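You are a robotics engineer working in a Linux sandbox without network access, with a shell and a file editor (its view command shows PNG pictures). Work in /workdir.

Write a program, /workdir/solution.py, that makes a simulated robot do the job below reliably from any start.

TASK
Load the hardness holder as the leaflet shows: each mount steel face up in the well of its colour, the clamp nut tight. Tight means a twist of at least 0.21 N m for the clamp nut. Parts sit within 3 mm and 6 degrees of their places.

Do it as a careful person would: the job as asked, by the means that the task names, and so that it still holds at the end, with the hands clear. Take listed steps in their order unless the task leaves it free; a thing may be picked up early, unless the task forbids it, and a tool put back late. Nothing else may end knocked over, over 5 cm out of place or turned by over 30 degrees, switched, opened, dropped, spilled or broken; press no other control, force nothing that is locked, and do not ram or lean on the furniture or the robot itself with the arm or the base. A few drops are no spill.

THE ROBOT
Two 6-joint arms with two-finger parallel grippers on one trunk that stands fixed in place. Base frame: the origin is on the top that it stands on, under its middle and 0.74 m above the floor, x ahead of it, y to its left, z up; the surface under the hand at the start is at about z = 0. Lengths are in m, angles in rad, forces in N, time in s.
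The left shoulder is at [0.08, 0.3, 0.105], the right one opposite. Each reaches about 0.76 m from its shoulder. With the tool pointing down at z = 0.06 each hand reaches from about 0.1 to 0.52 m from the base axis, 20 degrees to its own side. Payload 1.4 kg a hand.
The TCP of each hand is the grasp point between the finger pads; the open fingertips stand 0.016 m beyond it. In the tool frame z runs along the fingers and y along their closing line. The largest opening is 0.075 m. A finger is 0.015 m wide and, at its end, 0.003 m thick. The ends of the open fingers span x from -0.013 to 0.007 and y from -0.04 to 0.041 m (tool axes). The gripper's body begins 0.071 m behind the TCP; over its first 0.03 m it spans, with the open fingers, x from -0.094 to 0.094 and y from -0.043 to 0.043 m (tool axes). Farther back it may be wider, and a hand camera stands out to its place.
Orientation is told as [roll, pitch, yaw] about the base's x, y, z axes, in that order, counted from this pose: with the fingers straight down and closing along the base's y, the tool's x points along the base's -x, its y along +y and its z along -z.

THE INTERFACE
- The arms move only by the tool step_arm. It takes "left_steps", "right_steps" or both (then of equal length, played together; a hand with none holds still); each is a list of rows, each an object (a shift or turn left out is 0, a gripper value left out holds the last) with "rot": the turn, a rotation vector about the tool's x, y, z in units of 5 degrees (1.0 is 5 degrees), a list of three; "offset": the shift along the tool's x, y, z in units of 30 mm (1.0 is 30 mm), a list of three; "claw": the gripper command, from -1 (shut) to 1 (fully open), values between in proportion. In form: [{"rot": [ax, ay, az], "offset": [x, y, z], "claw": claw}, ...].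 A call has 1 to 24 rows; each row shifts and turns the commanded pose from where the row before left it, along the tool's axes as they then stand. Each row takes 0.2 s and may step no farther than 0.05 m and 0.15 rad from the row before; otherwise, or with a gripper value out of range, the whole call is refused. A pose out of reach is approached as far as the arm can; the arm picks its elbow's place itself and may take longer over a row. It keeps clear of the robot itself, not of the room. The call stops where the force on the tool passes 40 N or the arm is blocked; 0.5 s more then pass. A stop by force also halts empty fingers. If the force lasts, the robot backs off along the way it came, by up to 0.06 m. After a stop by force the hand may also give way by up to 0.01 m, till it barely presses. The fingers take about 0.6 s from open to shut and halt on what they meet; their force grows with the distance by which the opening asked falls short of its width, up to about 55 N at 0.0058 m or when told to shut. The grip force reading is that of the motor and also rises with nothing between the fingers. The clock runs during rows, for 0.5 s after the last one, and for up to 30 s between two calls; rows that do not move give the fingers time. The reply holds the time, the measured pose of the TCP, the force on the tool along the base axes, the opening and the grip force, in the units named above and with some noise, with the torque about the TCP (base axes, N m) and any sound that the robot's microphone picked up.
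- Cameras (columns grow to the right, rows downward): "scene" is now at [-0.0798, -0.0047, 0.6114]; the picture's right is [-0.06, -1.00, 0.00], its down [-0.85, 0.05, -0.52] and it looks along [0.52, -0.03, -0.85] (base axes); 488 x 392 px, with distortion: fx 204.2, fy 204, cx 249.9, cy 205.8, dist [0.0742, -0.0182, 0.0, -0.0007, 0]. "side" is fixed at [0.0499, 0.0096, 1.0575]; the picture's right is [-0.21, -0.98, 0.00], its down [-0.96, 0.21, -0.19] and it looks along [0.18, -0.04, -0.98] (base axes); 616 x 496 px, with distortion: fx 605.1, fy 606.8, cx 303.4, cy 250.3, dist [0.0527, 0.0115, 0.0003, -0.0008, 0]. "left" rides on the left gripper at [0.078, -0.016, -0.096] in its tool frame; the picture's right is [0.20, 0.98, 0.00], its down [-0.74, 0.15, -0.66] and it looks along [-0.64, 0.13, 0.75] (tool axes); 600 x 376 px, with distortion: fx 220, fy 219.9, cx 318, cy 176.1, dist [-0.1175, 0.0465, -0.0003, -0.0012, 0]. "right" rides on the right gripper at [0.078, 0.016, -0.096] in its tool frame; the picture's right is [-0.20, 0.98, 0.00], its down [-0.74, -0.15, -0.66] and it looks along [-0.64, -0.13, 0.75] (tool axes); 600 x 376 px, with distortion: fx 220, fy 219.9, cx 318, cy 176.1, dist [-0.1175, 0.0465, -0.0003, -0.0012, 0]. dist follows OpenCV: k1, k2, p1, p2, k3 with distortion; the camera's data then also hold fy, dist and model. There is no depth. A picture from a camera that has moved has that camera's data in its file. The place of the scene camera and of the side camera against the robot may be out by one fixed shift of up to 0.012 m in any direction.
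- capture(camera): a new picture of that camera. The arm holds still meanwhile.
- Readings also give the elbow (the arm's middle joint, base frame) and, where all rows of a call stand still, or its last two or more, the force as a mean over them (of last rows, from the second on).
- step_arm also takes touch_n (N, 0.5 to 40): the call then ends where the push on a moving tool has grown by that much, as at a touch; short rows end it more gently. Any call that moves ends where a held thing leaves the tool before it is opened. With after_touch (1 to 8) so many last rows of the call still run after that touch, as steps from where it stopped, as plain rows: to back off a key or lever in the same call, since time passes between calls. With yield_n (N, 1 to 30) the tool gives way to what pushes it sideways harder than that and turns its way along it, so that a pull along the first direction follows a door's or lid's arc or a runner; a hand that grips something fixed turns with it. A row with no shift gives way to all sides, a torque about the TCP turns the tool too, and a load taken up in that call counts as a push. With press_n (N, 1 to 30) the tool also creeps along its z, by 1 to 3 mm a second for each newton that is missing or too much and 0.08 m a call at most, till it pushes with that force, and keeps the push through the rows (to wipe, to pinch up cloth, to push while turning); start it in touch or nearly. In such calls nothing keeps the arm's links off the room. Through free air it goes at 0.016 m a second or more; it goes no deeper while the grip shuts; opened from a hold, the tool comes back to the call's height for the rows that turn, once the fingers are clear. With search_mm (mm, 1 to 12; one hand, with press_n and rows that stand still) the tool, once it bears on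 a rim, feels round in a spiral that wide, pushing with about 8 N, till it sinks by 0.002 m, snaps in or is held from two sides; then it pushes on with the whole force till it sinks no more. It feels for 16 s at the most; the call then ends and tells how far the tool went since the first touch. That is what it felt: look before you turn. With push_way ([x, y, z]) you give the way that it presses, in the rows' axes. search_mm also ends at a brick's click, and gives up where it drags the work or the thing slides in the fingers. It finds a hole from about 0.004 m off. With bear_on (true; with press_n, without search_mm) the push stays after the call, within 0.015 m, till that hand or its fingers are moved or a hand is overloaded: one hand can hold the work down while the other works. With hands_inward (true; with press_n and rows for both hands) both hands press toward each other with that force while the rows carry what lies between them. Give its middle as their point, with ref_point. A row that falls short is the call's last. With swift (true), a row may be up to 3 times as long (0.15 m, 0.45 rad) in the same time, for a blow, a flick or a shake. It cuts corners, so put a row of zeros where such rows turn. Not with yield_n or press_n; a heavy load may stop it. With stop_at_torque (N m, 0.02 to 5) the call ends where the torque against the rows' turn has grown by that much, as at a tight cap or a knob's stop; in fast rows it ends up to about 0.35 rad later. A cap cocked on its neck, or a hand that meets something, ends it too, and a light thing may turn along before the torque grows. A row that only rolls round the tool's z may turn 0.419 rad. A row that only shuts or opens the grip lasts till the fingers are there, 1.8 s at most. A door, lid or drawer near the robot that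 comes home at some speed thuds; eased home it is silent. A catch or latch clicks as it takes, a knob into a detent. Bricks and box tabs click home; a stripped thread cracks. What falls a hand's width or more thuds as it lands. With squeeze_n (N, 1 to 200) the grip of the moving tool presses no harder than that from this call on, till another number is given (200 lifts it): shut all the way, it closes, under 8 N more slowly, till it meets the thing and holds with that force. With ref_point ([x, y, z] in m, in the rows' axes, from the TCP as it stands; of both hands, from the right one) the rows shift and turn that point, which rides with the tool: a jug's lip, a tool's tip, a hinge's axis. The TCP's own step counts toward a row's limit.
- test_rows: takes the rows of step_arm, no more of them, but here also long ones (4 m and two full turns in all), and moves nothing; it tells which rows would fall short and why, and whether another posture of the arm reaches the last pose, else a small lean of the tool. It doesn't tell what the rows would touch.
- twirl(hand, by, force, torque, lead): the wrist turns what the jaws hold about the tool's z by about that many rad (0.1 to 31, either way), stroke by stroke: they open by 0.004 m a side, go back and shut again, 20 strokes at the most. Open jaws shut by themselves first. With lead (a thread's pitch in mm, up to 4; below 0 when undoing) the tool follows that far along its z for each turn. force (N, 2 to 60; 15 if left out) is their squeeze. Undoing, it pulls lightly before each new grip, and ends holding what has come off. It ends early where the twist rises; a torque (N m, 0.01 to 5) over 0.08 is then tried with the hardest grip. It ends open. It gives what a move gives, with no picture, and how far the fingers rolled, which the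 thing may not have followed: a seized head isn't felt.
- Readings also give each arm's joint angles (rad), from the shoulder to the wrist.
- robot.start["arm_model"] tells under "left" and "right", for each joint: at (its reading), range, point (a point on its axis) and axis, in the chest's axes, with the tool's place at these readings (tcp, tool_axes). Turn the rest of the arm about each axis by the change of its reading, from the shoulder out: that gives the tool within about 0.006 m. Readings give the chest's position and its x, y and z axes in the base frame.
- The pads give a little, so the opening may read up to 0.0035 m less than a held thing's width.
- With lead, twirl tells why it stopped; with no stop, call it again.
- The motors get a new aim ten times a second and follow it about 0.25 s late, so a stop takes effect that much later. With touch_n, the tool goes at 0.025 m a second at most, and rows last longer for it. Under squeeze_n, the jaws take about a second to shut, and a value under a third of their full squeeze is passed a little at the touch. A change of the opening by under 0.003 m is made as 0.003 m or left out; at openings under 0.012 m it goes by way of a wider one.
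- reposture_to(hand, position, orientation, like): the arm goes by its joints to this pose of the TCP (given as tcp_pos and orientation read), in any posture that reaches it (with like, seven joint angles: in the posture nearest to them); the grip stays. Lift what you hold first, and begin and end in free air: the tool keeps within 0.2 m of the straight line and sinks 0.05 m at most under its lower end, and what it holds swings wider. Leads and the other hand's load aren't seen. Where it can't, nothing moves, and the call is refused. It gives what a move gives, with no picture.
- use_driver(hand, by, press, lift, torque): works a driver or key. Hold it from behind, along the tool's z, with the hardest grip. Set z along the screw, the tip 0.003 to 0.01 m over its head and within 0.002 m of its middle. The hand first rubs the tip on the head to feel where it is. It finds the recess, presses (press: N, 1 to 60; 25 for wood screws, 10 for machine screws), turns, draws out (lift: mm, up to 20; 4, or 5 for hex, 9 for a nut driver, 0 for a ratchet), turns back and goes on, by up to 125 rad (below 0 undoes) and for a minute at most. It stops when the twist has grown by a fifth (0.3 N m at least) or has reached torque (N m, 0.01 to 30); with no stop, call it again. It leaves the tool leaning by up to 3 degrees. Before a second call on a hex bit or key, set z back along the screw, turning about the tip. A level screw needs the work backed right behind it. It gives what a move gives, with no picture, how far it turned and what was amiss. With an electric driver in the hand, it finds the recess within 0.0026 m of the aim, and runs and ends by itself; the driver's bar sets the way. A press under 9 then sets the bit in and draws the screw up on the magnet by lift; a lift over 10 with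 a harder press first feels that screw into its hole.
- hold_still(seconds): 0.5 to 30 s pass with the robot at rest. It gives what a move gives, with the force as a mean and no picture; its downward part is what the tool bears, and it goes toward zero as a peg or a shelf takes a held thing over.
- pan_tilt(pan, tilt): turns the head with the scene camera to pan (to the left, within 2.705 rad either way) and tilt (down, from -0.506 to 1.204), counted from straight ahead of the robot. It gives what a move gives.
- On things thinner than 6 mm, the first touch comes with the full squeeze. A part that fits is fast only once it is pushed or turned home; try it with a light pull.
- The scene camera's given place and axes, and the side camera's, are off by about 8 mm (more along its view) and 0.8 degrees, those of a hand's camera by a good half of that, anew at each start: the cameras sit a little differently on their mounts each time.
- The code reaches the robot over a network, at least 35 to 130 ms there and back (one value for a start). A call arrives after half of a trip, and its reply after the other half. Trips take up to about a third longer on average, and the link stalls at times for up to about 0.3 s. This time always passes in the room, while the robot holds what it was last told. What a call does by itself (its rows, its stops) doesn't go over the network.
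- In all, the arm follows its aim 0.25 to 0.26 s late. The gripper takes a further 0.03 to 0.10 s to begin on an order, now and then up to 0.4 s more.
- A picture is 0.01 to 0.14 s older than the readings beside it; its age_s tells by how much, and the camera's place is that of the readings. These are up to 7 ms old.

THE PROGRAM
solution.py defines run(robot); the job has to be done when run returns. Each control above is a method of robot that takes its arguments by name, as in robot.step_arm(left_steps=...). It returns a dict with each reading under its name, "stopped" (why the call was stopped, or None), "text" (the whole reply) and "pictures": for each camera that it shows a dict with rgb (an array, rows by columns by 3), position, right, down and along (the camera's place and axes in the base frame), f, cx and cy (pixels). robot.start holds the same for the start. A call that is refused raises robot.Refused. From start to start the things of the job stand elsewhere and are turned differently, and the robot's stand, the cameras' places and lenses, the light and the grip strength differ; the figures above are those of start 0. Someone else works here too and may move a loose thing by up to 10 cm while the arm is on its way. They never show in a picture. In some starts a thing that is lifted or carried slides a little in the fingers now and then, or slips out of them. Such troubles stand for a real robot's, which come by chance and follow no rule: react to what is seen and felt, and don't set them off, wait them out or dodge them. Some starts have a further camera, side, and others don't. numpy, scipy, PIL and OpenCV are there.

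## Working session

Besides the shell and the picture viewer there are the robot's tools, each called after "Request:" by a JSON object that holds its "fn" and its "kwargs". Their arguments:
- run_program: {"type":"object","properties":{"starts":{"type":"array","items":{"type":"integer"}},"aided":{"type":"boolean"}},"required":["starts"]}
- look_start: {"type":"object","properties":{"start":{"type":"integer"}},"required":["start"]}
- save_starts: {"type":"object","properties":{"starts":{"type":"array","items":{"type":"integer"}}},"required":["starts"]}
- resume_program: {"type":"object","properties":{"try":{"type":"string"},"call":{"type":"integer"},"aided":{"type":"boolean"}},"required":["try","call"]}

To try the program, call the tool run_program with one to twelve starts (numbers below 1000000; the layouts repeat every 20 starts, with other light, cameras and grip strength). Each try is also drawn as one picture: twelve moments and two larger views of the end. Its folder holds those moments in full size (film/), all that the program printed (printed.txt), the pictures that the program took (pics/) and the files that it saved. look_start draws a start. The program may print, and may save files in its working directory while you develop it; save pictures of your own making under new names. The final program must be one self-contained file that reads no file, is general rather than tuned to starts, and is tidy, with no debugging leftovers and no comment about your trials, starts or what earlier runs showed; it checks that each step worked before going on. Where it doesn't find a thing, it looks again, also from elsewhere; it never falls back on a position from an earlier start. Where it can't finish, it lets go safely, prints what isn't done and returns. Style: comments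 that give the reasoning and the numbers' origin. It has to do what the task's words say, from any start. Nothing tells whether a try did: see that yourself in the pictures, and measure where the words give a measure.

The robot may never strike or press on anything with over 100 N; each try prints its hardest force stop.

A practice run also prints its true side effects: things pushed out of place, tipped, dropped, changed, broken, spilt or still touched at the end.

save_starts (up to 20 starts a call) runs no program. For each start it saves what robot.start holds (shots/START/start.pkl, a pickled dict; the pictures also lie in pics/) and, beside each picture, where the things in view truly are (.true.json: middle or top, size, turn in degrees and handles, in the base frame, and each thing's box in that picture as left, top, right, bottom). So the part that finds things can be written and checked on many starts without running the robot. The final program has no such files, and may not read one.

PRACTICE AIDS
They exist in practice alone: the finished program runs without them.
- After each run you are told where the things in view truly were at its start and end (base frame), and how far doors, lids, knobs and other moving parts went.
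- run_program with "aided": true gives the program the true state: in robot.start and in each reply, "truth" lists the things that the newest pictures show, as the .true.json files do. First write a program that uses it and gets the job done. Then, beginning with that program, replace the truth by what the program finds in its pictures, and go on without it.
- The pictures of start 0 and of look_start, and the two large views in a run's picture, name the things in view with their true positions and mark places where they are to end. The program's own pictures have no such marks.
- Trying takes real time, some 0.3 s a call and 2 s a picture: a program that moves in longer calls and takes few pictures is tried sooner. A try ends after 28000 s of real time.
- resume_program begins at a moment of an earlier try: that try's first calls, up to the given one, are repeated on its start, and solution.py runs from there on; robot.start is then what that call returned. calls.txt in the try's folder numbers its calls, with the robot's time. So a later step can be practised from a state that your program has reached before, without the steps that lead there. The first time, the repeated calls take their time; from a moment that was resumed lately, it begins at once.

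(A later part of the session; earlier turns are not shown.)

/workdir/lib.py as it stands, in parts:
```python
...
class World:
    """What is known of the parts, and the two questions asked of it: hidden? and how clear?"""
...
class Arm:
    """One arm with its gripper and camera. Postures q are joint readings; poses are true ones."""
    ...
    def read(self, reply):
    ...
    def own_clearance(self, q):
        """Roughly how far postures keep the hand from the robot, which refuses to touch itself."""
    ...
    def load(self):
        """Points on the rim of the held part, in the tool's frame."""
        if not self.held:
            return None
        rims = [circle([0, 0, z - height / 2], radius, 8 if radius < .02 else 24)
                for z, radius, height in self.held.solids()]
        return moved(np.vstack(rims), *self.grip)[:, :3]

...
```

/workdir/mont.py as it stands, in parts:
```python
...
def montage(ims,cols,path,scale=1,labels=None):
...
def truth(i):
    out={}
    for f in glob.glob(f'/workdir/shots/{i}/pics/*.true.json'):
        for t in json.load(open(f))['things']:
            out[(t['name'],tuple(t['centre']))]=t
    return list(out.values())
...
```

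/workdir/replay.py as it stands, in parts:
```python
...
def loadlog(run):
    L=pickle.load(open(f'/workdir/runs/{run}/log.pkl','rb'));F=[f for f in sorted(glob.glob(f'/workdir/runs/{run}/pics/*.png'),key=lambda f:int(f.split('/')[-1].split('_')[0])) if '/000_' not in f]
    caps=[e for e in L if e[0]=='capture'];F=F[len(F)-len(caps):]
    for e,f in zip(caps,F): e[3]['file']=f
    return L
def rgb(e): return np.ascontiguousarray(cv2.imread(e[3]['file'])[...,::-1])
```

```bash
cd /workdir && cat src/g_plan.py e4.py devlog.py build.sh
```

```text
# ------------------------------------------------------------------------------------------------
# Choosing where to look from, how to grip and where to set down
# ------------------------------------------------------------------------------------------------

PINCH = np.array([0, 0, .011])      # the spot on the pads that is to meet a part
# How far below a part's top that spot lies. The fingertips reach 5 mm further, and have to stay
# above the plate when the part is in its seat.
PINCH_DEPTH = {'mount': .004, 'pin': .007, 'cover': .006, 'washer': .001, 'nut': .005}
YAWS = np.radians(np.arange(0, 360, 15))
PITCHES = np.radians([-40, -32, -24, -16, -8, 0, 8, 16, 24, 32, 40])
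HOVER = .03


def shortfall(value, least, enough):
    """A cost that is 0 from `enough` on, 1 at `least`, and infinite below that."""
    return np.where(value < least, np.inf, (np.maximum(enough - value, 0) / (enough - least)) ** 2)


def pose_costs(arm, p, R, gap, but, load=None):
    """How awkward tool poses are, for the joints and for what stands around."""
    q, margin = arm.solve(p, R)
    cost = 2 * shortfall(np.minimum(margin, arm.solve(p + HOVER * UP, R)[1]), .03, .25)
    fine = np.isfinite(cost)
    if fine.any():
        fingers, rest, clutter = arm.clearances(q[fine], gap, but, load)
        cost[fine] += (3 * shortfall(fingers, .0005, .008) + 2 * shortfall(rest, .003, .025)
                       + 4 * shortfall(clutter, -.08, .01))
    return cost


def viewpoint(arm, target, distance, tried=()):
    """Cost and posture for seeing the target, steeply and from another way than those tried."""
    yaw, pitch = (grid.ravel() for grid in np.meshgrid(YAWS, np.radians(range(-30, 31, 10))))
    R = turn(2, yaw) @ turn(1, pitch) @ DOWN
    # This ray is drawn well above the fingertips in the picture.
    sight = R @ arm.camera_axes @ unit(np.array([0, -.4, 1]))
    p = target - distance * sight - R @ arm.camera_place
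    q, margin = arm.solve(p, R)
    cost = shortfall(margin, 0, .1) + 6 * (1 + sight[:, 2]) + .3 * np.abs(q - arm.q).max(1)
    for way in tried:
        cost += 3 * shortfall(np.linalg.norm(sight - way, axis=1), 0, .6)
    fine = np.isfinite(cost)
    if fine.any():
        fingers, rest, clutter = arm.clearances(q[fine], WIDEST, [arm.held])
        cost[fine] += (shortfall(np.minimum(fingers, rest), .02, .04)
                       + shortfall(clutter, -.02, .02) + shortfall(p[fine, 2], .07, .08))
    best = cost.argmin()
    return cost[best], q[best], sight[best]


def tilt(R):
    return np.arccos(np.clip(R[..., 2, 2], -1, 1))


def pinch_spot(part, p, R):
    """Near the top of a standing part, near the +z end of a lying pin, else in the middle."""
    if abs(R[2, 2]) < .5 and part.kind != 'pin':
        return p
    return p + R[:, 2] * (part.height / 2 - PINCH_DEPTH[part.kind]) * (1 if R[2, 2] > -.5 else -1)


def grip_axes(R, yaw, pitch):
    """Tool axes that close squarely across a part's axis, about along the level line at `yaw`."""
    closing = turn(2, yaw)[..., 1]
    closing = unit(closing - (closing @ R[:, 2])[..., None] * R[:, 2])
    up = unit(UP - closing[..., 2:] * closing)
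    return np.stack([np.cross(closing, up), closing, up], -1) @ turn(1, pitch) @ DOWN


def opening(part):
    return 2 * part.radius + .012


def grips(arm, part, p, R):
    """The ways to take a part in this pose: cost, yaw, pitch, and the part's pose in the tool."""
    yaws = (YAWS if abs(R[2, 2]) > .5 else YAWS[::12]) + np.arctan2(R[1, 2], R[0, 2])
    yaw, pitch = (grid.ravel() for grid in np.meshgrid(yaws, PITCHES))
    tool = grip_axes(R, yaw, pitch)
    place = pinch_spot(part, p, R) - tool @ PINCH
    cost = (pose_costs(arm, place, tool, opening(part), [part]) + 2 * pitch ** 2
            + shortfall(-np.abs(tool[:, 2, 1]), -.45, 0))
    order = cost.argsort()[:np.isfinite(cost).sum()]
    back = transposed(tool[order])
    return cost[order], yaw[order], pitch[order], apply(back, p - place[order]), back @ R


class Move:
    """One pick and place: the arm, the grip's yaw and pitch, and the part's pose at the end."""

    def __init__(self, cost=np.inf, arm=None, yaw=0., pitch=0., p=None, R=None):
        self.cost, self.arm, self.yaw, self.pitch, self.p, self.R = cost, arm, yaw, pitch, p, R


def best_move(arm, part, ways, p, R, extra, ignore=()):
    """The cheapest of the end poses p, R: for each of the grips a row of them, with extra costs."""
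    cost, yaw, pitch, held_p, held_R = ways
    tool = R @ transposed(held_R)[:, None]
    place = p - apply(tool, held_p[:, None])
    # A slanting tool is less sure in place, and sees the seat less well.
    cost = cost[:, None] + extra + 3 * tilt(tool @ DOWN) ** 2
    cost = cost + np.where(arm.solve(place, tool)[1] > .03, 0, np.inf)
    # Only the likeliest are worth the test for clearance.
    likely = np.unravel_index(cost.ravel().argsort()[:min(np.isfinite(cost).sum(), 400)],
                              cost.shape)
    if not len(likely[0]):
        return Move()
    cost = cost[likely] + pose_costs(arm, place[likely], tool[likely], 2 * part.radius + .006,
                                     [part, *ignore])
    grip, end = (index[cost.argmin()] for index in likely)
    return Move(cost.min(), arm, yaw[grip], pitch[grip],
                np.broadcast_to(p, place.shape)[grip, end], np.broadcast_to(R, tool.shape)[grip, end])


def true_things(robot,name):
    H=np.array([t['centre'] for t in robot.start['truth'] if t['name']=='holder base'][0])*[1,1,0]
    return [(np.array(t['centre'])-H,t) for t in robot.truth if t['name']==name]
NAMES=dict(mount='polished mount',pin='guide pin',cover='window cover',washer='clamp washer',nut='clamp nut')
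def tr(robot,part):
    c=true_things(robot,NAMES[part.kind])
    if not c: return None
    c,t=min(c,key=lambda c:np.linalg.norm(c[0]-part.p));return c*1e3,t['tilt'],t['yaw']
def track(view,world,part):
    for reaches in ((8,6,4,3),(3,2,2)):
        f=refit(view,world,part,(part.p,part.R),np.diag([.004,.004,.001]),[0,0,.05*(part.kind=='cover')],reaches)
        part.p,part.R=f.p,f.R
    return f
def inhand(view,arm,grip0):
    part=arm.held;p,R=arm.pose()
    f=refit(view,arm.world,part,(p+R@grip0[0],R@grip0[1]),np.diag([.001,.0007,.001])@R.T,np.diag([.01,.03,.03*(part.kind=='cover')])@R.T)
    arm.grip=R.T@(f.p-p),R.T@f.R;arm.carry_along();return f
def pick(robot,m,part):
    arm=m.arm;w=arm.world
    def target(up):
        R=grip_axes(part.R,m.yaw,m.pitch);return pinch_spot(part,part.p,part.R)-R@PINCH+up*UP,R
    arm.travel(arm.solve(*target(.035))[0],gap=opening(part),beyond=[arm.solve(*target(-.004))[0]])
    for up in (.014,0,None):
        v=arm.look();f=track(v,w,part)
        if part.kind=='mount':
            sh,R=steel_face(v,part,part.p,part.R)
            if sh and sh>.4:part.R=R
        else: sh=None
        print('  pick n',robot.n,'fix %.2f'%v.fit.support,'part %.2f %d'%(f.support,f.used),part.p*1e3,'yaw %.0f'%np.degrees(np.arctan2(part.R[1,0],part.R[0,0])),sh and round(sh,2),'err',(arm.pose()[0]-target(0)[0])*1e3,tr(robot,part))
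        if up is not None: arm.glide(*target(up),stride=.015)
    arm.set_fingers(0,squeeze_n=25);arm.send([{}]*2)
    v=arm.look();f=track(v,w,part);p,R=arm.pose();arm.held=part;arm.grip=g0=R.T@(part.p-p),R.T@part.R
    print('  shut gap %.1f'%(arm.gap*1e3),arm.reply[arm.hand+'_grip_force'],'%.2f'%f.support,g0[0]*1e3,g0[1][:,2]*57.3,tr(robot,part))
    f=inhand(v,arm,g0);print('  inhand %.2f'%f.support,arm.grip[0]*1e3,arm.grip[1][:,2]*57.3)
    arm.glide(p+.03*UP,R,stride=.015);v=arm.look();f=inhand(v,arm,g0);print('  lifted %.2f'%f.support,arm.grip[0]*1e3,arm.grip[1][:,2]*57.3,'gap %.1f'%(arm.gap*1e3),tr(robot,part))
    return g0
def put(robot,m,part,g0,rim,depths):
    arm=m.arm;tool=m.R@arm.grip[1].T
    def target(z):
        R=tipped_to((tool@arm.grip[1])[:,2]).T@tool
        return np.r_[m.p[:2],z+part.height/2]-R@arm.grip[0],R
    arm.travel(arm.solve(*target(rim+.018))[0])
    for z in [rim+.008,rim+.003,rim+.003]+depths+[None]:
        v=arm.look();f=inhand(v,arm,g0)
        print('  put n',robot.n,'fix %.2f'%v.fit.support,'part %.2f'%f.support,'grip',arm.grip[0]*1e3,'err',(part.p-[*m.p[:2],part.height/2])*1e3,'tilt',part.R[:2,2]*57.3,'lag',(arm.aim-arm.q)*1e3,'F',arm.force,tr(robot,part))
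        if z is not None: arm.glide(*target(z),stride=.01,free=z>rim)
    arm.held=None;arm.set_fingers(2*part.radius+.007);p,R=arm.pose();arm.glide(p+.045*UP,R,stride=.015)
    v=arm.look();f=refit(v,arm.world,part,(part.p,part.R),np.eye(3)*.003,np.eye(3)*.03);part.p,part.R=f.p,f.R
    print('  done %.2f'%f.support,part.p*1e3,part.R[:2,2]*57.3,tr(robot,part))
def hue(c):
    return min(COLOURS,key=lambda n:np.linalg.norm(np.array(COLOURS[n])-c))
def job(robot):
    o,R=locate_holder(robot.start['pictures']['scene']);w=World();A={h:Arm(robot,h,w,o,R) for h in SIDE}
    for part in (w.cover,w.washer,w.nut):
        c,t=true_things(robot,NAMES[part.kind])[0];part.p,part.R=c,turn(2,np.radians(t['yaw']+90))
    for part,(c,t) in zip(w.pins,true_things(robot,'guide pin')): part.p,part.R=c,np.eye(3)
    ms=true_things(robot,'polished mount')
    for name,(c,t) in zip(('black','red','green','blue','yellow','white'),ms):
        part=w.mounts[list(COLOURS).index(name)];part.p,part.R=c,turn(2,np.radians(t['yaw']+90))
    park={h:np.array([.5*SIDE[h],.1,-.1,-.25,0,0]) for h in SIDE}
    for h,a in A.items():
        a.calibrate_camera(robot.start['pictures'][h])
        a.glide(a.pose()[0]+[-.02,0,.05],a.pose()[1])
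        for tg in ([0,.02*a.side,.03],[0,.2*a.side,.01]):
            c,q,_=viewpoint(a,np.array(tg),.26);a.travel(q);v=a.look();print(h,robot.n,c,v.fit.support,v.fit.used,v.trusted)
        a.travel(park[h])
    last=None
    seats=[(m,WELLS[m.colour]*[1,1,0]+(WELL_FLOOR+.01)*UP,[0.],.03,[.025,.020,.016]) for m in w.mounts]
    seats+=[(p,np.array([x,0,PIN_FLOOR+.017]),YAWS,.03,[.025,.020,.016,.012]) for p,x in zip(w.pins,(.066,-.066))]
    seats+=[(w.cover,np.array([0,0,.05]),[0,np.pi],.079,[.068,.055,.046,.040,.036]),(w.washer,np.array([0,0,.062]),YAWS,.079,[.073,.065])]
    for part,p,yaws,rim,depths in seats:
        ms=[]
        for a in A.values():
            ways=grips(a,part,part.p,part.R)
            if len(ways[0]):ms.append(best_move(a,part,ways,p,turn(2,np.array(yaws)),0,[w.cover] if part.kind=='washer' else []))
        m=min(ms,key=lambda m:m.cost);print(part.name,robot.n,m.arm and m.arm.hand,'cost %.2f'%m.cost,np.degrees([m.yaw,m.pitch]))
        if not np.isfinite(m.cost): continue
        if last and last is not m.arm:last.travel(park[last.hand])
        last=m.arm
        try: g0=pick(robot,m,part);put(robot,m,part,g0,rim,depths)
        except Interrupted as e:
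            print('INTERRUPTED',e);a=m.arm;a.held=None;a.set_fingers(.045);a.glide(a.pose()[0]+.04*UP,a.pose()[1]);a.resync()
    last.travel(park[last.hand])


# ---- dev logging ----
import pickle, time, traceback
np.set_printoptions(precision=1, suppress=True, linewidth=200)
class Tap:
    def __init__(s, robot):
        s._r = robot; s.start = robot.start; s.Refused = robot.Refused; s.n = 0; s.log = [('start', robot.start)]; s.truth = robot.start.get('truth'); s.t0 = time.time(); s.clock = 0
    def __getattr__(s, name):
        f = getattr(s._r, name)
        def call(**k):
            r = f(**k); s.n += 1
            c = dict(r); s.truth = r.get('truth') or s.truth; s.clock = r.get('clock', s.clock)
            if r.get('pictures'): c['pictures'] = {a: {x: y for x, y in b.items() if x != 'rgb'} for a, b in r['pictures'].items()}
            s.log.append((name, s.n, k, c)); return r
        return call
    def save(s):
        pickle.dump(s.log, open('log.pkl', 'wb')); print('calls', s.n, 'clock', s.clock, 'real %.0f' % (time.time() - s.t0))

def run(robot):
    import contextlib
    t = Tap(robot); err = None
    with open('out.txt', 'w', buffering=1) as f, contextlib.redirect_stdout(f):
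        try: job(t)
        except Exception: err = traceback.format_exc(); print(err)
    if err: print(err[-600:])
    t.save()
#!/bin/bash
# build.sh [dev file]: joins src into solution.py
cd /workdir; cat src/[a-w]_*.py > lib.py; if [ -n "$1" ]; then cat lib.py devlog.py $1 > solution.py; else cp lib.py solution.py; fi; python3 -m py_compile solution.py
```

```bash
cd /workdir && cat mock.py mont.py replay.py show.py; ls runs shots v | head -120; cat shots/0/pics/000_scene.true.json 2>/dev/null | head -60; ls shots/0 shots/0/pics
```

```text
import sys,pickle,os,numpy as np,copy
from mont import load,truth
import solution as S
from scipy.spatial.transform import Rotation as Rot
class Mock:
    class Refused(Exception):pass
    def __init__(s,i):
        s.start=load(i);s.start['truth']=truth(i);s.st={k:v for k,v in s.start.items() if k!='pictures'}
        s.cmd={h:(np.array(s.start[h+'_tcp_pos']),Rot.from_euler('xyz',s.start[h+'_orientation']).as_matrix()@S.DOWN) for h in S.SIDE};s.q={h:S.inverse(s.cmd[h][0]-[.06,.3*S.SIDE[h],.105],s.cmd[h][1])[0] for h in S.SIDE}
        s.cam={}
        for h in S.SIDE:
            v=S.View(s.start['pictures'][h]);p,R=s.cmd[h];s.cam[h]=R.T@(v.p-p),R.T@v.R
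    def pose(s,h):
        p,R=S.chain(s.q[h])[:2];return p+[.06,.3*S.SIDE[h],.105],R
    def step_arm(s,left_steps=None,right_steps=None,**k):
        h='left' if left_steps else 'right';rows=left_steps or right_steps;assert 1<=len(rows)<=24
        p,R=s.cmd[h]
        for r in rows:
            o=np.array(r.get('offset',[0,0,0]))*.03;a=np.radians(np.array(r.get('rot',[0,0,0]))*5);assert np.linalg.norm(o)<=.05 and np.linalg.norm(a)<=.15
            p=p+R@o;R=R@S.rotation(a);c,sp=S.inverse(p-[.06,.3*S.SIDE[h],.105],R)
            if sp<0 or S.joint_margin(c)<-.05:print('OUT OF REACH',c,sp)
            s.q[h]=np.clip(s.q[h],c-S.JOINT_LAG[0],c-S.JOINT_LAG[1])
            if 'claw' in r:s.st[h+'_finger_gap']=.0375*(r['claw']+1)
        s.cmd[h]=p,R;p,R=s.pose(h);s.st[h+'_tcp_pos']=p;s.st[h+'_orientation']=Rot.from_matrix(R@S.DOWN).as_euler('xyz');s.st['clock']+=.5+.2*len(rows);s.st['stopped']=None
        return dict(s.st)
    def test_rows(s,**k): assert len(list(k.values())[0])<=24;return {'text':'every row is in reach'}
    def capture(s,camera):
        pic=dict(s.start['pictures'][camera]);p,R=s.pose(camera);A=R@s.cam[camera][1]
        pic.update(position=p+R@s.cam[camera][0],right=A[:,0],down=A[:,1],along=A[:,2],rgb=np.zeros_like(pic['rgb']));return {'pictures':{camera:pic}}
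if __name__=='__main__':
    os.makedirs('/tmp/mock',exist_ok=True);m=Mock(int(sys.argv[1]));os.chdir('/tmp/mock');S.run(m)
import cv2,numpy as np,pickle,sys
def load(i): return pickle.load(open(f'/workdir/shots/{i}/start.pkl','rb'))
def montage(ims,cols,path,scale=1,labels=None):
    H=max(i.shape[0] for i in ims);W=max(i.shape[1] for i in ims)
    rows=(len(ims)+cols-1)//cols
    M=np.zeros((rows*H,cols*W,3),np.uint8)
    for k,i in enumerate(ims):
        M[k//cols*H:k//cols*H+i.shape[0],k%cols*W:k%cols*W+i.shape[1]]=i
    if scale!=1: M=cv2.resize(M,None,fx=scale,fy=scale,interpolation=cv2.INTER_CUBIC if scale>1 else cv2.INTER_AREA)
    if labels:
        for k,l in enumerate(labels):
            cv2.putText(M,str(l),(int(k%cols*W*scale)+4,int(k//cols*H*scale)+16),0,0.55,(255,255,0),2)
    cv2.imwrite(path,M[...,::-1])
import json,glob
def truth(i):
    out={}
    for f in glob.glob(f'/workdir/shots/{i}/pics/*.true.json'):
        for t in json.load(open(f))['things']:
            out[(t['name'],tuple(t['centre']))]=t
    return list(out.values())
def proj(p,P):
    P=np.asarray(P,float).reshape(-1,3)-p['position']
    x=P@p['right'];y=P@p['down'];z=P@p['along']
    x=x/z;y=y/z;k1,k2,p1,p2,k3=p['dist'];r2=x*x+y*y
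    f=1+k1*r2+k2*r2*r2+k3*r2**3
    xd=x*f+2*p1*x*y+p2*(r2+2*x*x);yd=y*f+p1*(r2+2*y*y)+2*p2*x*y
    return np.stack([p['f']*xd+p['cx'],p['fy']*yd+p['cy']],1)
def ortho(p,x0=0.05,x1=0.5,y0=-0.5,y1=0.36,z=0.02,res=0.001):
    X,Y=np.meshgrid(np.arange(x1,x0,-res),np.arange(y1,y0,-res),indexing='ij')
    uv=proj(p,np.stack([X.ravel(),Y.ravel(),np.full(X.size,z)],1)).astype(np.float32).reshape(X.shape+(2,))
    return cv2.remap(p['rgb'],uv[...,0],uv[...,1],cv2.INTER_CUBIC)
import pickle,glob,cv2,numpy as np
def loadlog(run):
    L=pickle.load(open(f'/workdir/runs/{run}/log.pkl','rb'));F=[f for f in sorted(glob.glob(f'/workdir/runs/{run}/pics/*.png'),key=lambda f:int(f.split('/')[-1].split('_')[0])) if '/000_' not in f]
    caps=[e for e in L if e[0]=='capture'];F=F[len(F)-len(caps):]
    for e,f in zip(caps,F): e[3]['file']=f
    return L
def rgb(e): return np.ascontiguousarray(cv2.imread(e[3]['file'])[...,::-1])
import sys,glob,cv2
from mont import montage
def show(run,ns,cols=3,scale=1,crop=None,path='v/a.png'):
    ims=[];lab=[]
    for n in ns:
        for f in glob.glob(f'runs/{run}/pics/{n:03d}_*.png'):
            im=cv2.imread(f)[...,::-1];ims.append(im if crop is None else im[crop[0]:crop[1],crop[2]:crop[3]]);lab.append(n)
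    montage(ims,cols,path,scale,lab)
if __name__=='__main__':
    a=sys.argv;ns=eval(a[2])
    if len(a)>3: show(a[1],ns,int(a[3]),2,(20,230,170,440))
    else: show(a[1],ns)
runs:
002_start1
003_start0
004_start11
004_start12
004_start4
005_start16
005_start2
005_start4
006_start15
006_start4
007_start15
008_start15
009_start15
010_start15

shots:
0
1
10
11
12
13
14
15
16
17
18
19
2
3
4
5
6
7
8
9

v:
a.png
b.png
c.png
fing.pkl
geo1.pkl
geo2.pkl
geo3.pkl
geo6.pkl
geo7.pkl
geo8.pkl
mount.pkl
self.pkl
{"time_s": 0.0, "things": [{"name": "polished mount", "centre": [0.421, -0.131, 0.02], "size": [0.03, 0.03, 0.02], "yaw": 106.0, "tilt": 0, "foot_top_z": [0.01, 0.03], "box": [272, 169, 281, 178]}, {"name": "polished mount", "centre": [0.219, -0.259, 0.02], "size": [0.03, 0.03, 0.02], "yaw": 145.0, "tilt": 0, "foot_top_z": [0.01, 0.03], "box": [318, 214, 329, 224]}, {"name": "polished mount", "centre": [0.157, -0.147, 0.01], "size": [0.03, 0.03, 0.02], "yaw": -159.0, "tilt": 0, "foot_top_z": [0.0, 0.02], "box": [286, 234, 297, 245]}, {"name": "polished mount", "centre": [0.202, -0.32, 0.02], "size": [0.03, 0.03, 0.02], "yaw": 124.0, "tilt": 0, "foot_top_z": [0.01, 0.03], "box": [338, 217, 350, 228]}, {"name": "polished mount", "centre": [0.286, 0.025, 0.02], "size": [0.03, 0.03, 0.02], "yaw": 101.0, "tilt": 0, "foot_top_z": [0.01, 0.03], "box": [231, 201, 240, 211]}, {"name": "polished mount", "centre": [0.197, 0.249, 0.01], "size": [0.03, 0.03, 0.02], "yaw": 99.0, "tilt": 0, "foot_top_z": [0.0, 0.02], "box": [159, 230, 171, 241]}, {"name": "guide pin", "centre": [0.321, 0.213, 0.027], "size": [0.012, 0.012, 0.034], "yaw": 22.0, "tilt": 0, "foot_top_z": [0.01, 0.044], "box": [177, 195, 183, 203]}, {"name": "guide pin", "centre": [0.178, -0.067, 0.017], "size": [0.012, 0.012,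 0.034], "yaw": -10.0, "tilt": 0, "foot_top_z": [0.0, 0.034], "box": [264, 230, 268, 238]}, {"name": "window cover", "centre": [0.355, -0.305, 0.02], "size": [0.156, 0.156, 0.02], "yaw": -90.0, "tilt": 0, "foot_top_z": [0.01, 0.03], "box": [304, 169, 349, 205]}, {"name": "clamp washer", "centre": [0.23, 0.165, 0.02], "size": [0.028, 0.028, 0.004], "yaw": -90.0, "tilt": 0, "foot_top_z": [0.018, 0.022], "box": [187, 219, 197, 228]}, {"name": "clamp nut", "centre": [0.333, 0.169, 0.018], "size": [0.033, 0.033, 0.016], "yaw": -64.0, "tilt": 0, "foot_top_z": [0.01, 0.026], "box": [188, 192, 199, 202]}, {"name": "blue t-shirt", "centre": [0.312, 0.372, 0.043], "corners": [[0.461, 0.308, 0.008], [0.413, 0.456, 0.002], [0.236, 0.437, 0.058], [0.241, 0.282, 0.003]], "top_z": 0.142, "own_corners": [[0.32, 0.278, 0.003], [0.294, 0.382, 0.002], [0.442, 0.292, 0.012], [0.253, 0.303, 0.001]], "lies_open": 0.12, "neck": [0.344, 0.482, 0.005], "box": [104, 172, 166, 233]}, {"name": "grey kit board", "centre": [0.315, -0.1, 0.011], "size": [0.66, 0.25, 0.021], "yaw": -90.0, "tilt": 0, "foot_top_z": [0.0, 0.021], "box": [171, 167, 367, 239]}, {"name": "holder base", "centre": [0.28, -0.1, 0.045], "size": [0.17, 0.16, 0.069], "yaw": -90.0, "tilt": 0, "foot_top_z": [0.01, 0.079], "box": [246, 184, 302, 229]}, {"name": "hardness holder leaflet", "centre": [0.571, -0.051, 0.133], "size": [0.42, 0.193, 0.265], "yaw": -90.0, "tilt": 0, "foot_top_z": [0.0, 0.265], "box": [185, 71, 317, 169]}, {"name": "yellow duster", "centre": [0.267, -0.589, 0.018], "corners": [[0.345, -0.631, 0.001], [0.304, -0.517, 0.001], [0.168, -0.607, 0.029], [0.216, -0.668, 0.005]], "top_z": 0.05, "own_corners": [[0.304, -0.517, 0.001], [0.345, -0.631, 0.001], [0.293, -0.664, 0.016], [0.185, -0.599, 0.001]], "lies_open":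 0.23, "box": [402, 183, 451, 227]}]}shots/0:
pics
start.pkl

shots/0/pics:
000_left.json
000_left.png
000_left.true.json
000_right.json
000_right.png
000_right.true.json
000_scene.json
000_scene.png
000_scene.true.json
000_side.json
000_side.png
000_side.true.json
```

View /workdir/start0/pics/000_side.png

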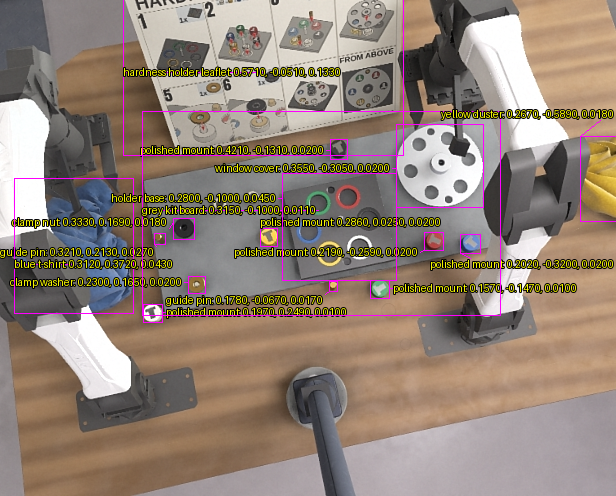

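View /workdir/start0/pics/000_scene.png

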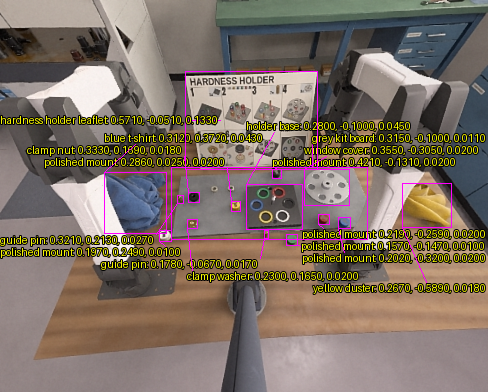

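```bash
cd /workdir && python3 -c "
from mont import *
N={'polished mount':'m','guide pin':'p','window cover':'c','clamp washer':'w','clamp nut':'n'}
for i in range(20):
    T=truth(i);H=np.array([t['centre'] for t in T if t['name']=='holder base'][0])*[1,1,0]
    s=''
    for t in T:
        if t['name'] in N:
            c=(np.array(t['centre'])-H)*1e3
            s+=' %s(%d,%d,%d%s)'%(N[t['name']],*np.round(c),'' if t['tilt']<3 else ' T%d'%t['tilt'])
    print(i,H[:2],[t['yaw'] for t in T if t['name']=='holder base'][0],s)
"; sed -n 1,200p runs/010_start15/out.txt | cut -c1-230 | head -70
```

```text
0 [ 0.28 -0.1 ] -90.0  m(141,-31,20) m(-61,-159,20) m(-123,-47,10) m(-78,-220,20) m(6,125,20) m(-83,349,10) p(41,313,27) p(-102,33,17) c(75,-205,20) w(-50,265,20) n(53,269,18)
1 [ 0.28 -0.1 ] -90.0  m(140,220,20) m(126,-9,20) m(23,226,20) m(-130,-226,10) m(-124,39,10) m(-51,203,20) p(-82,316,27) p(-112,326,17) c(34,-295,20) w(-50,265,20) n(84,278,18)
2 [ 0.28 -0.1 ] -90.0  m(121,63,20) m(-45,-129,20) m(-118,313,15 T90) m(-34,-279,20) m(128,-77,20) m(-66,153,20) p(-49,214,27) p(26,343,17) c(75,-205,20) w(-50,265,20) n(141,225,18)
3 [ 0.28 -0.1 ] -90.0  m(124,265,20) m(-50,-145,20) m(122,79,20) m(-78,-269,20) m(14,355,15 T90) m(7,278,20) p(-36,113,27) p(9,123,27) c(75,-205,20) w(-50,265,20) n(64,275,18)
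4 [0.28 0.  ] -90.0  m(102,266,20) m(-78,-274,20) m(114,125,20) m(-125,-235,10) m(19,121,20) m(-137,286,10) p(124,-88,27) p(125,216,27) c(75,-205,20) w(-50,265,20) n(0,286,18)
5 [ 0.28 -0.1 ] -90.0  m(2,324,20) m(-106,-277,10) m(-49,213,20) m(124,-9,20) m(-102,320,15 T26) m(79,342,15 T27) p(-47,304,27) p(3,154,27) c(75,-205,20) w(-50,265,20) n(49,140,18)
6 [ 0.28 -0.1 ] -90.0  m(41,176,20) m(-72,-131,20) m(-106,292,15 T22) m(-124,-230,10) m(3,344,15 T24) m(116,308,20) p(79,282,27) p(111,-72,27) c(75,-205,20) w(-50,265,20) n(138,95,18)
7 [ 0.28 -0.1 ] -90.0  m(87,291,20) m(-67,-129,20) m(13,343,15 T24) m(-87,-242,20) m(-121,307,10) m(124,-60,20) p(24,196,27) p(-50,163,27) c(68,-223,20) w(-50,265,20) n(-119,79,8)
8 [ 0.28 -0.1 ] -90.0  m(-34,346,14 T22) m(-36,-157,20) m(59,318,20) m(-50,-263,20) m(-114,297,10) m(14,146,20) p(17,342,17) p(-107,-10,17) c(75,-205,20) w(-50,265,20) n(55,245,18)
9 [0.28 0.  ] -90.0  m(132,130,20) m(-74,-294,20) m(36,315,20) m(-134,-69,10) m(-146,79,10) m(-12,311,20) p(-109,0,17) p(141,39,27) c(65,-287,20) w(-50,265,20) n(128,273,18)
10 [0.28 0.  ] -90.0  m(115,242,20) m(-70,-186,20) m(58,149,20) m(134,-94,20) m(-147,120,10) m(-68,346,10) p(-101,26,17) p(46,230,27) c(69,-222,20) w(-50,265,20) n(-79,146,18)
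11 [0.28 0.05] -90.0  m(149,250,20) m(127,100,20) m(86,359,15 T90) m(-102,-296,15 T26) m(142,42,20) m(-53,339,16 T33) p(136,-77,27) p(47,157,27) c(75,-249,20) w(-50,265,20) n(-121,30,8)
12 [0.23 0.  ] -90.0  m(130,83,20) m(-70,-180,20) m(21,201,20) m(-34,-281,20) m(34,339,16 T33) m(-68,324,20) p(61,281,27) p(124,23,27) c(75,-205,20) w(-50,265,20) n(-99,146,13 T38)
13 [0.28 0.  ] -90.0  m(-111,90,10) m(-106,-265,15 T22) m(140,257,20) m(-30,-118,20) m(135,159,20) m(-78,327,20) p(15,173,27) p(62,311,27) c(71,-242,20) w(-50,265,20) n(37,249,18)
14 [0.28 0.  ] -90.0  m(122,213,20) m(-127,62,10) m(50,127,20) m(-144,-242,10) m(119,-94,20) m(-53,140,20) p(-21,307,27) p(49,210,27) c(2,-293,20) w(-50,265,20) n(110,158,18)
15 [0.28 0.  ] -90.0  m(115,180,20) m(136,8,20) m(-147,69,10) m(-143,-68,10) m(-86,345,10) m(19,296,20) p(50,338,17) p(118,243,27) c(53,-282,20) w(-50,265,20) n(-115,-12,8)
16 [ 0.28 -0.05] -90.0  m(27,356,15 T90) m(-147,-76,10) m(132,127,20) m(-118,-19,10) m(33,264,20) m(-6,155,20) p(-109,116,17) p(-68,157,27) c(75,-205,20) w(-50,265,20) n(134,212,18)
17 [0.28 0.  ] -90.0  m(128,226,20) m(-112,-247,10) m(5,200,20) m(-120,38,10) m(125,165,20) m(-107,283,10) p(-46,321,27) p(-62,143,27) c(46,-283,20) w(-50,265,20) n(88,321,18)
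18 [ 0.28 -0.1 ] -90.0  m(71,301,20) m(-53,-289,20) m(134,53,20) m(-36,-231,20) m(40,212,20) m(124,175,20) p(-76,353,17) p(6,301,27) c(75,-205,20) w(-50,265,20) n(-3,134,18)
19 [ 0.28 -0.1 ] -90.0  m(99,280,20) m(-125,104,10) m(15,293,20) m(-73,-173,20) m(95,230,20) m(31,171,20) p(-99,339,17) p(70,322,27) c(75,-205,20) w(-50,265,20) n(110,119,18)
left 3 0.47867525534275 0.8811670090693249 505 True
left 5 0.2339795538275584 0.9553835376002251 101 True
right 9 0.5514529788025394 0.91228873002759 459 True
right 11 0.2375389032870857 0.9420816727675464 75 True
green mount 12 left cost 0.92 [195.   0.]
  pick n 16 fix 0.26 part 0.85 50 [-150.1   64.3   10.2] yaw -92 0.76 err [ 3.2  6.8 33.1] (array([-147.,   69.,   10.]), 0, 180.0)
  pick n 18 fix 0.05 part 0.76 50 [-150.7   64.6   11.7] yaw -96 0.5 err [ 0.7  0.4 12.2] (array([-147.,   69.,   10.]), 0, 180.0)
INTERRUPTED out of reach
blue mount 22 left cost 0.92 [255.   0.]
  pick n 25 fix 0.92 part 0.92 48 [-143.4  -68.6    9.5] yaw -49 0.64 err [-1.4  3.3 31. ] (array([-143.,  -68.,   10.]), 0, -139.0)
  pick n 27 fix 0.89 part 0.90 50 [-143.5  -68.6    9.1] yaw -47 0.68 err [-0.1 -0.2 16.5] (array([-143.,  -68.,   10.]), 0, -139.0)
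  pick n 29 fix 0.89 part 0.89 50 [-143.3  -68.5    8.8] yaw -47 0.54 err [-0.2  0.1  1. ] (array([-143.,  -68.,   10.]), 0, -139.0)
  shut gap 28.4 22.9 0.88 [-0.6  0.3 17. ] [ -0.1  -0.  -57.3] (array([-143.,  -68.,   10.]), 0, -139.0)
  inhand 0.96 [-0.5  0.3 17. ] [  0.9  -0.  -57.3]
  lifted 0.87 [-0.7  0.3 17.1] [  0.3  -0.  -57.3] gap 28.4 (array([-143.,  -67.,   39.]), 0, -139.0)
  put n 36 fix 0.86 part 0.75 grip [-0.2  0.4 17.4] err [-0.2 -0.3 49.1] tilt [ 0.  -0.2] lag [  4.7  17.8  17.5 -22.1  -9.4  12.5] F [0.5 0.  1.3] (array([-1., 54., 60.]), 1, -91.0)
  put n 38 fix 0.83 part 0.81 grip [-0.   0.3 17.6] err [-0.  -0.5 37.4] tilt [-0.7  0.8] lag [  7.5  23.3  16.9 -19.6 -10.1 -19.8] F [0.2 0.6 0.9] (array([ 0., 53., 48.]), 1, -91.0)
  put n 40 fix 0.83 part 0.80 grip [ 0.   0.3 17.7] err [ 0.6 -0.9 34.3] tilt [-0.2  0.2] lag [  5.7  22.5 -22.2  18.4  13.4 -15. ] F [-1.4  2.  -2.2] (array([ 0., 53., 45.]), 1, -92.0)
  put n 42 fix 0.84 part 0.83 grip [ 0.5 -0.1 17.5] err [-1.9  1.4 31.9] tilt [ 0.5 -0.7] lag [ -3.1  22.9  14.1 -16.2  14.   16.3] F [-1.1 -0.6  0.8] (array([-1., 55., 43.]), 0, -92.0)
  put n 44 fix 0.82 part 0.84 grip [-0.   0.3 17.6] err [-1.7  2.  29.1] tilt [-0.1  0. ] lag [  7.  -24.5  20.4 -38.1 -12.3 -15.4] F [ 1.7 -3.2  2.1] (array([-2., 56., 40.]), 0, -92.0)
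  put n 46 fix 0.83 part 0.89 grip [-0.1  0.3 17.6] err [-1.6  2.  29. ] tilt [-0.2  0.1] lag [  7.5  41.6  23.1 -44.1  13.1  11.6] F [0.2 0.  9.1] (array([-2., 56., 40.]), 0, -91.0)
  put n 48 fix 0.82 part 0.89 grip [-0.1  0.3 17.7] err [-1.7  2.  28.9] tilt [-0.   0.1] lag [  7.   47.   34.6 -58.1 -10.6 -13.7] F [-0.1 -1.5 10.9] (array([-2., 56., 40.]), 0, -92.0)
  done 0.55 [-1.9 55.9 37.5] [0.2 0.1] (array([ 0., 54., 32.]), 0, -95.0)
yellow mount 51 left cost 2.76 [315.   0.]
  pick n 54 fix 0.14 part 0.90 48 [-86.8 348.6  10.5] yaw -61 0.89 err [-1.2 -2.7 33.2] (array([-86., 345.,  10.]), 0, -151.0)
  pick n 56 fix 0.00 part 0.86 50 [-86.8 348.1  10.9] yaw -61 0.88 err [-0.6  1.  13.4] (array([-86., 345.,  10.]), 0, -151.0)
  pick n 58 fix 0.00 part 0.84 50 [-86.8 347.6  11.3] yaw -61 0.83 err [-1.5  0.3 -0.9] (array([-86., 345.,  10.]), 0, -151.0)
  shut gap 29.0 23.6 0.84 [-2.2  0.7 16.3] [  0.3  -0.1 -57.3] (array([-86., 345.,  10.]), 0, -150.0)
  inhand 0.88 [-2.2  0.8 16.4] [  0.8  -0.1 -57.3]
  lifted 0.82 [-2.2  0.7 16.6] [  0.5  -0.1 -57.3] gap 29.0 (array([-85., 343.,  42.]), 1, -150.0)
  put n 66 fix 0.90 part 0.86 grip [-1.4  0.4 17.1] err [ 1.1 -0.4 50.1] tilt [-1.   0.2] lag [ -6.2  20.6  18.4 -20.2  -7.8  15.4] F [-0.2  1.2  2. ] (array([-46.,  26.,  61.]), 1, -86.0)
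  put n 68 fix 0.87 part 0.87 grip [-1.4  0.3 17. ] err [-0.5  1.2 37.2] tilt [-0.4 -0.3] lag [  9.6  21.4  14.1 -17.  -17.9 -12.5] F [-0.7 -0.6  0.5] (array([-47.,  28.,  48.]), 0, -87.0)
  put n 70 fix 0.86 part 0.91 grip [-1.4  0.3 17. ] err [ 0.4  0.1 33.1] tilt [-0.1 -0.1] lag [ 10.   20.   17.7 -19.2 -18.3  14.8] F [ 0.2 -1.6  1.3] (array([-46.,  27.,  43.]), 0, -86.0)
  put n 72 fix 0.85 part 0.92 grip [-1.4  0.3 16.9] err [-0.3 -0.2 33.2] tilt [ 0.  -0.1] lag [ -1.9 -24.7  18.5  13.7 -16.   10.8] F [ 2.6 -2.  -1. ] (array([-47.,  27.,  43.]), 1, -86.0)
  put n 74 fix 0.87 part 0.90 grip [-1.3  0.2 16.9] err [-0.6  0.4 25. ] tilt [ 0.  -0.1] lag [  8.2  20.9  16.4 -17.6   6.8 -12.3] F [-0.2 -0.7  1.7] (array([-47.,  27.,  35.]), 1, -87.0)
  put n 76 fix 0.88 part 0.90 grip [-1.3  0.3 17. ] err [-0.8  0.4 21.9] tilt [ 0.2 -0.2] lag [  8.5  21.3  24.7 -30.6 -15.8  11.2] F [-0.4  0.   5.2] (array([-47.,  27.,  32.]), 1, -86.0)
  put n 78 fix 0.88 part 0.89 grip [-1.3  0.3 17. ] err [-0.8  0.4 21.9] tilt [ 0.2 -0.1] lag [  6.4  24.4  35.4 -45.7  10.9 -10.3] F [ 0.1 -0.1  9.1] (array([-47.,  27.,  32.]), 1, -87.0)
  done 0.79 [-47.6  26.8  32.2] [-0.3 -0.5] (array([-47.,  27.,  32.]), 0, -87.0)
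white mount 81 left cost 0.90 [315.   0.]
  pick n 83 fix 0.49 part 0.93 48 [ 19.2 296.3  20.1] yaw 39 0.89 err [-1.2 -2.4 36.2] (array([ 19., 296.,  20.]), 0, -51.0)
  pick n 85 fix 0.45 part 0.88 50 [ 18.6 296.6  20. ] yaw 39 0.87 err [-1.9 -0.5 12.2] (array([ 19., 296.,  20.]), 0, -51.0)
  pick n 87 fix 0.46 part 0.85 50 [ 18.7 296.3  20. ] yaw 39 0.89 err [-0.7 -0.  -0.5] (array([ 19., 296.,  20.]), 0, -51.0)
  shut gap 29.0 24.4 0.86 [-0.5  0.2 15.7] [  0.2  -0.2 -57.3] (array([ 19., 296.,  20.]), 0, -51.0)
  inhand 0.89 [-0.6  0.2 15.7] [  0.9  -0.3 -57.3]
  lifted 0.79 [-0.7  0.2 15.5] [ -0.6  -0.2 -57.3] gap 29.0 (array([ 19., 296.,  49.]), 1, -51.0)
  put n 94 fix 0.89 part 0.83 grip [-0.6  0.2 15.6] err [-1.4  1.5 50.1] tilt [-0.3  1.6] lag [ -3.4 -10.2  13.5 -22.4  -5.9  12.8] F [ 1.  -2.7  0.9] (array([-48., -25.,  61.]), 1, -90.0)
  put n 96 fix 0.89 part 0.81 grip [-0.6  0.2 15.7] err [ 0.8 -1.8 40.8] tilt [-0.4  0.7] lag [ -3.6  27.4 -24.3 -15.6  17.2  12.3] F [-1.9  2.5 -0.8] (array([-46., -28.,  52.]), 0, -89.0)
  put n 98 fix 0.87 part 0.56 grip [ 0.1  0.6 15.8] err [-0.4  2.7 32.7] tilt [ 0.3 -1.4] lag [  3.7  26.4   9.6 -15.9  -8.2 -14.5] F [-0.4  0.   0.6] (array([-48., -25.,  44.]), 1, -90.0)
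  put n 100 fix 0.87 part 0.69 grip [-0.3 -0.1 15.7] err [-1.2  0.5 29. ] tilt [ 0.3 -0.5] lag [  4.3 -31.6  20.  -23.4 -13.2  11.1] F [ 1.7 -3.4  0.1] (array([-48., -27.,  40.]), 0, -90.0)
  put n 102 fix 0.86 part 0.78 grip [-0.5  0.2 15.7] err [-0.2  0.2 22.9] tilt [-0.   0.3] lag [  7.5 -30.3  15.3 -19.2  13.3 -10.3] F [ 0.8 -3.8 -0.1] (array([-47., -27.,  34.]), 0, -90.0)
  put n 104 fix 0.85 part 0.82 grip [-0.5  0.2 15.6] err [ 0.2 -0.5 21.2] tilt [-0.1  0.2] lag [ -2.9  27.7 -23.9 -19.2  17.7  14.1] F [-1.6  3.8 -0.2] (array([-46., -27.,  32.]), 0, -90.0)
  put n 106 fix 0.86 part 0.87 grip [-0.5  0.2 15.6] err [ 0.3 -0.5 21.1] tilt [-0.1  0.2] lag [ -2.2  29.3  32.7 -33.3  18.3 -15.3] F [ 0.8 -2.1  8.8] (array([-46., -27.,  32.]), 0, -90.0)
  done 0.80 [-46.9 -27.8  31.4] [-0.   0.2] (array([-46., -27.,  32.]), 0, -90.0)
black mount 109 left cost 0.95 [300.   0.]
  pick n 111 fix 0.63 part 0.86 48 [115.8 179.6  18.9] yaw -86 0.16 err [-1.2  3.3 35.6] (array([115., 180.,  20.]), 0, -176.0)
  pick n 113 fix 0.58 part 0.89 50 [116.1 179.3  18.4] yaw -86 0.32 err [-0.7  3.1 14.6] (array([115., 180.,  20.]), 0, -176.0)
  pick n 115 fix 0.54 part 0.84 50 [116.1 179.1  18.5] yaw -86 0.22 err [-0.2  1.9  0.1] (array([115., 180.,  20.]), 0, -176.0)
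  shut gap 29.0 24.0 0.84 [-1.2  0.5 17.1] [ -0.   -0.  -57.3] (array([116., 181.,  20.]), 0, -176.0)
  inhand 0.91 [-1.1  0.5 17.1] [  0.9  -0.  -57.3]
  lifted 0.85 [-1.2  0.5 17.1] [  0.6  -0.  -57.3] gap 29.0 (array([118., 180.,  49.]), 0, -176.0)
  put n 122 fix 0.91 part 0.69 grip [-0.8  0.5 17.1] err [-1.1  3.  44. ] tilt [ 0.  -1.1] lag [ -4.1 -34.4  13.6 -21.1 -14.9   8.3] F [ 2.8 -4.5  0.1] (array([ -2., -52.,  56.]), 1, -90.0)
  put n 124 fix 0.91 part 0.74 grip [-0.9  0.4 17.1] err [-0.4 -0.1 38.4] tilt [-0.5 -0.1] lag [  3.6 -35.   15.3 -22.3 -16.4 -11.5] F [ 2.8 -3.1  0.6] (array([ -1., -55.,  51.]), 1, -91.0)
  put n 126 fix 0.91 part 0.74 grip [-0.8  0.5 17.1] err [-1.6  0.4 29.8] tilt [ 0.2 -0.4] lag [  7.   15.5  12.  -19.8 -17.7  15.1] F [-1.8  1.7  0.6] (array([ -2., -55.,  42.]), 1, -91.0)
  put n 128 fix 0.91 part 0.72 grip [-0.9  0.4 17. ] err [-1.3 -0.3 30.8] tilt [-0.  -0.4] lag [  8.5 -39.4 -21.3  13.3 -18.6   9.9] F [ 0.4 -0.7 -1.9] (array([ -2., -55.,  43.]), 1, -90.0)
  put n 130 fix 0.91 part 0.94 grip [-0.9  0.5 17.1] err [-1.7  0.7 26.8] tilt [0.9 0.2] lag [  4.3  17.4  16.9 -27.6  -3.3 -11.3] F [ 0.3 -1.   3.8] (array([ -3., -54.,  40.]), 2, -90.0)
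  put n 132 fix 0.91 part 0.94 grip [-0.9  0.5 17.1] err [-1.8  0.7 26.8] tilt [0.8 0.2] lag [ -8.8  21.3  35.  -49.6  24.4  14.9] F [ 3.  -1.   8.9] (array([ -3., -54.,  40.]), 2, -90.0)
  put n 134 fix 0.90 part 0.94 grip [-0.9  0.5 17.1] err [-1.7  0.7 26.7] tilt [0.8 0.3] lag [-10.2  27.8  39.9 -57.5  23.8  12.6] F [ 3.1 -1.2 11.4] (array([ -3., -54.,  40.]), 2, -90.0)
  done 0.59 [ -1.8 -54.2  35.9] [0.8 0.3] (array([  0., -54.,  32.]), 0, -98.0)
red mount 137 left cost 2.10 [285.  -8.]
  pick n 139 fix 0.82 part 0.86 50 [136.6   8.1  19.6] yaw -107 0.74 err [-2.2 -0.8 36.2] (array([136.,   8.,  20.]), 0, 161.0)
```

```bash
cd /workdir && cat > t6.py <<'E'
from replay import *
import lib as S,numpy as np
np.set_printoptions(precision=3,suppress=True,linewidth=200)
L=loadlog('010_start15')
st=L[0][1]
class R: start=st
w=S.World();a=S.Arm(R,'left',w,np.array([.28,0,0]),np.eye(3))
for e in L[1:24]:
    r=e[3]
    if 'left_tcp_pos' in r and e[0]!='capture':
        a.read(r);print(e[1],e[0],np.array(r['left_tcp_pos']),a.q,'own %.3f'%a.own_clearance(a.q),r['text'][:230] if 'reach' in r['text'] else '')
    elif e[0]=='test_rows': print(e[1],r['text'][:100])
E
python3 t6.py; sed -n 1,60p e6.py; python3 -c "
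import pickle;d=pickle.load(open('v/self.pkl','rb'));print(type(d),len(d),d[0] if isinstance(d,list) else [getattr(x,'shape',x) for x in d])"
```

```text
1 step_arm [0.392 0.29  0.167] [-0.018  0.366 -0.357 -0.076 -0.016  0.025] own 0.089 
2 step_arm [0.306 0.049 0.162] [-0.509  0.241 -0.063 -0.189 -0.353  1.572] own 0.156 
4 step_arm [0.28  0.218 0.156] [-0.016 -0.146  0.32  -0.162 -0.221  1.349] own 0.103 
6 step_arm [0.331 0.449 0.183] [ 0.501  0.103 -0.099 -0.255  0.003  0.005] own 0.105 
7 step_arm [0.331 0.449 0.183] [ 0.502  0.104 -0.1   -0.255  0.003  0.002] own 0.105 
8 step_arm [0.332 0.45  0.183] [ 0.502  0.103 -0.1   -0.256  0.003  0.004] own 0.105 
10 step_arm [0.332 0.45  0.183] [ 0.503  0.103 -0.099 -0.257  0.003  0.003] own 0.105 
12 step_arm [0.332 0.45  0.183] [ 0.503  0.103 -0.099 -0.259  0.004  0.003] own 0.106 
13 every row is in reach
14 step_arm [0.158 0.07  0.079] [-1.309 -0.082  0.509 -0.491 -0.043 -1.241] own 0.070 
15 step_arm [0.118 0.06  0.06 ] [-1.475 -0.084  0.588 -0.552 -0.047 -1.365] own 0.034 
17 step_arm [0.116 0.054 0.04 ] [-1.493 -0.04   0.631 -0.642 -0.04  -1.353] own 0.019 
19 step_arm [0.115 0.055 0.039] [-1.494 -0.038  0.633 -0.644 -0.044 -1.347] own 0.019 clock: 33.1
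left_tcp_pos: [0.1146, 0.0547, 0.0391]
left_orientation: [0.039, -0.054, -2.843]
left_contact_force: [0.9, 0.4, 2.0]
left_torque: [0.01, -0.01, -0.06]
left_finger_gap: 0.0419
left_grip_force: 0.1
left_joint angles: [1.
20 step_arm [0.115 0.055 0.039] [-1.494 -0.039  0.634 -0.645 -0.044 -1.347] own 0.019 
21 step_arm [0.116 0.057 0.076] [-1.489 -0.08   0.519 -0.482 -0.042 -1.352] own 0.033 
22 reposture_to [0.116 0.057 0.076] [-1.489 -0.079  0.518 -0.481 -0.043 -1.352] own 0.033 
23 every row is in reach
def job(robot):
    w=World();a=Arm(robot,'left',w,np.zeros(3),np.eye(3))
    a.glide(a.pose()[0]+[-.05,-.03,.05],a.pose()[1])
    q0=np.array([-.4,.0,.1,-.25,0,0])
    def mid(tag):
        out=[]
        for s in(1,-1):
            a.send(a.rows_to(q0-s*.1,.045));a.send(a.rows_to(q0,.02)+[{}]*5);out.append(a.aim-a.q)
        print(tag,'mid',(out[0]+out[1])*500,'half',(out[0]-out[1])*500)
    mid('base');mid('base')
    for dq in([.2,.1,-.1,-.1,.2,.3],[-.2,-.1,.1,-.1,-.2,-.3]):
        p,R=chain(q0+dq)[:2];r=robot.reposture_to(hand='left',position=list(p+a.shoulder),orientation=list(Rotation.from_matrix(R@DOWN).as_euler('xyz')));a.read(r);a.aim=q0+dq;print((a.aim-a.q)*1e3);mid('reposture')
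    for k in range(2):
        r=robot.step_arm(left_steps=[{'offset':[0,0,-.3]}]*3,touch_n=.5);print(r['stopped'],r['clock']);a.read(r);a.aim=a.q.copy();mid('touch')
    r=robot.step_arm(left_steps=[{'offset':[0,0,-1]}]*6);print([k for k in r if 'reach' in k],r['stopped']);a.read(r);a.aim=a.q.copy();mid('reach')
    r=robot.step_arm(left_steps=[{}],yield_n=5);print(r['text'][-200:]);a.read(r);a.aim=a.q.copy();mid('yield')
    a.send(a.rows_to(np.array([-.8,.0,.2,-.2,0,0]),.04))
    rng=np.random.default_rng(0);out=[];keep=a.aim.copy()
    while len(out)<900:
        if len(out)%2: p=np.array([rng.uniform(.08,.17),rng.uniform(-.1,.13),rng.uniform(.015,.1)])
        else: az=rng.uniform(-1.5,.8);r=rng.uniform(.06,.17);p=np.array([.06+r*np.cos(az),.3+r*np.sin(az),rng.uniform(.015,.1)])
        R=turn(2,rng.uniform(0,6.3))@turn(1,rng.uniform(-.6,.6))@DOWN;q,sp=inverse(p-a.shoulder,R)
        if sp<.01 or joint_margin(q)<0:continue
        via=inverse(p-a.shoulder+.15*unit((p-[0,.3*(1-len(out)%2),0])*[1,1,0])+[0,0,.02],R)[0];via=np.clip(via,JOINT_LOW,JOINT_HIGH)
        P,RR=chain(np.vstack([np.linspace(keep,via,6),np.linspace(via,q,5)[1:]]))[:2]
        rows=[{'offset':list(RR[i].T@(P[i+1]-P[i])/.03),'rot':list(np.degrees(rotation_vector(RR[i].T@RR[i+1]))/5)} for i in range(9)]
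        out.append((q,robot.test_rows(left_steps=rows)['text']))
    pickle.dump(out,open('reach.pkl','wb'))
<class 'tuple'> 2 [(900, 6), (900,)]
```

```bash
cd /workdir && python3 - <<'E'
from replay import *
from mont import montage
L=loadlog('010_start15')
caps=[e for e in L if e[0]=='capture']
ims=[rgb(e) for e in caps[:6]]
montage(ims,2,'v/a.png',1,[e[1] for e in caps[:6]])
E
```

```text
(no output)
```

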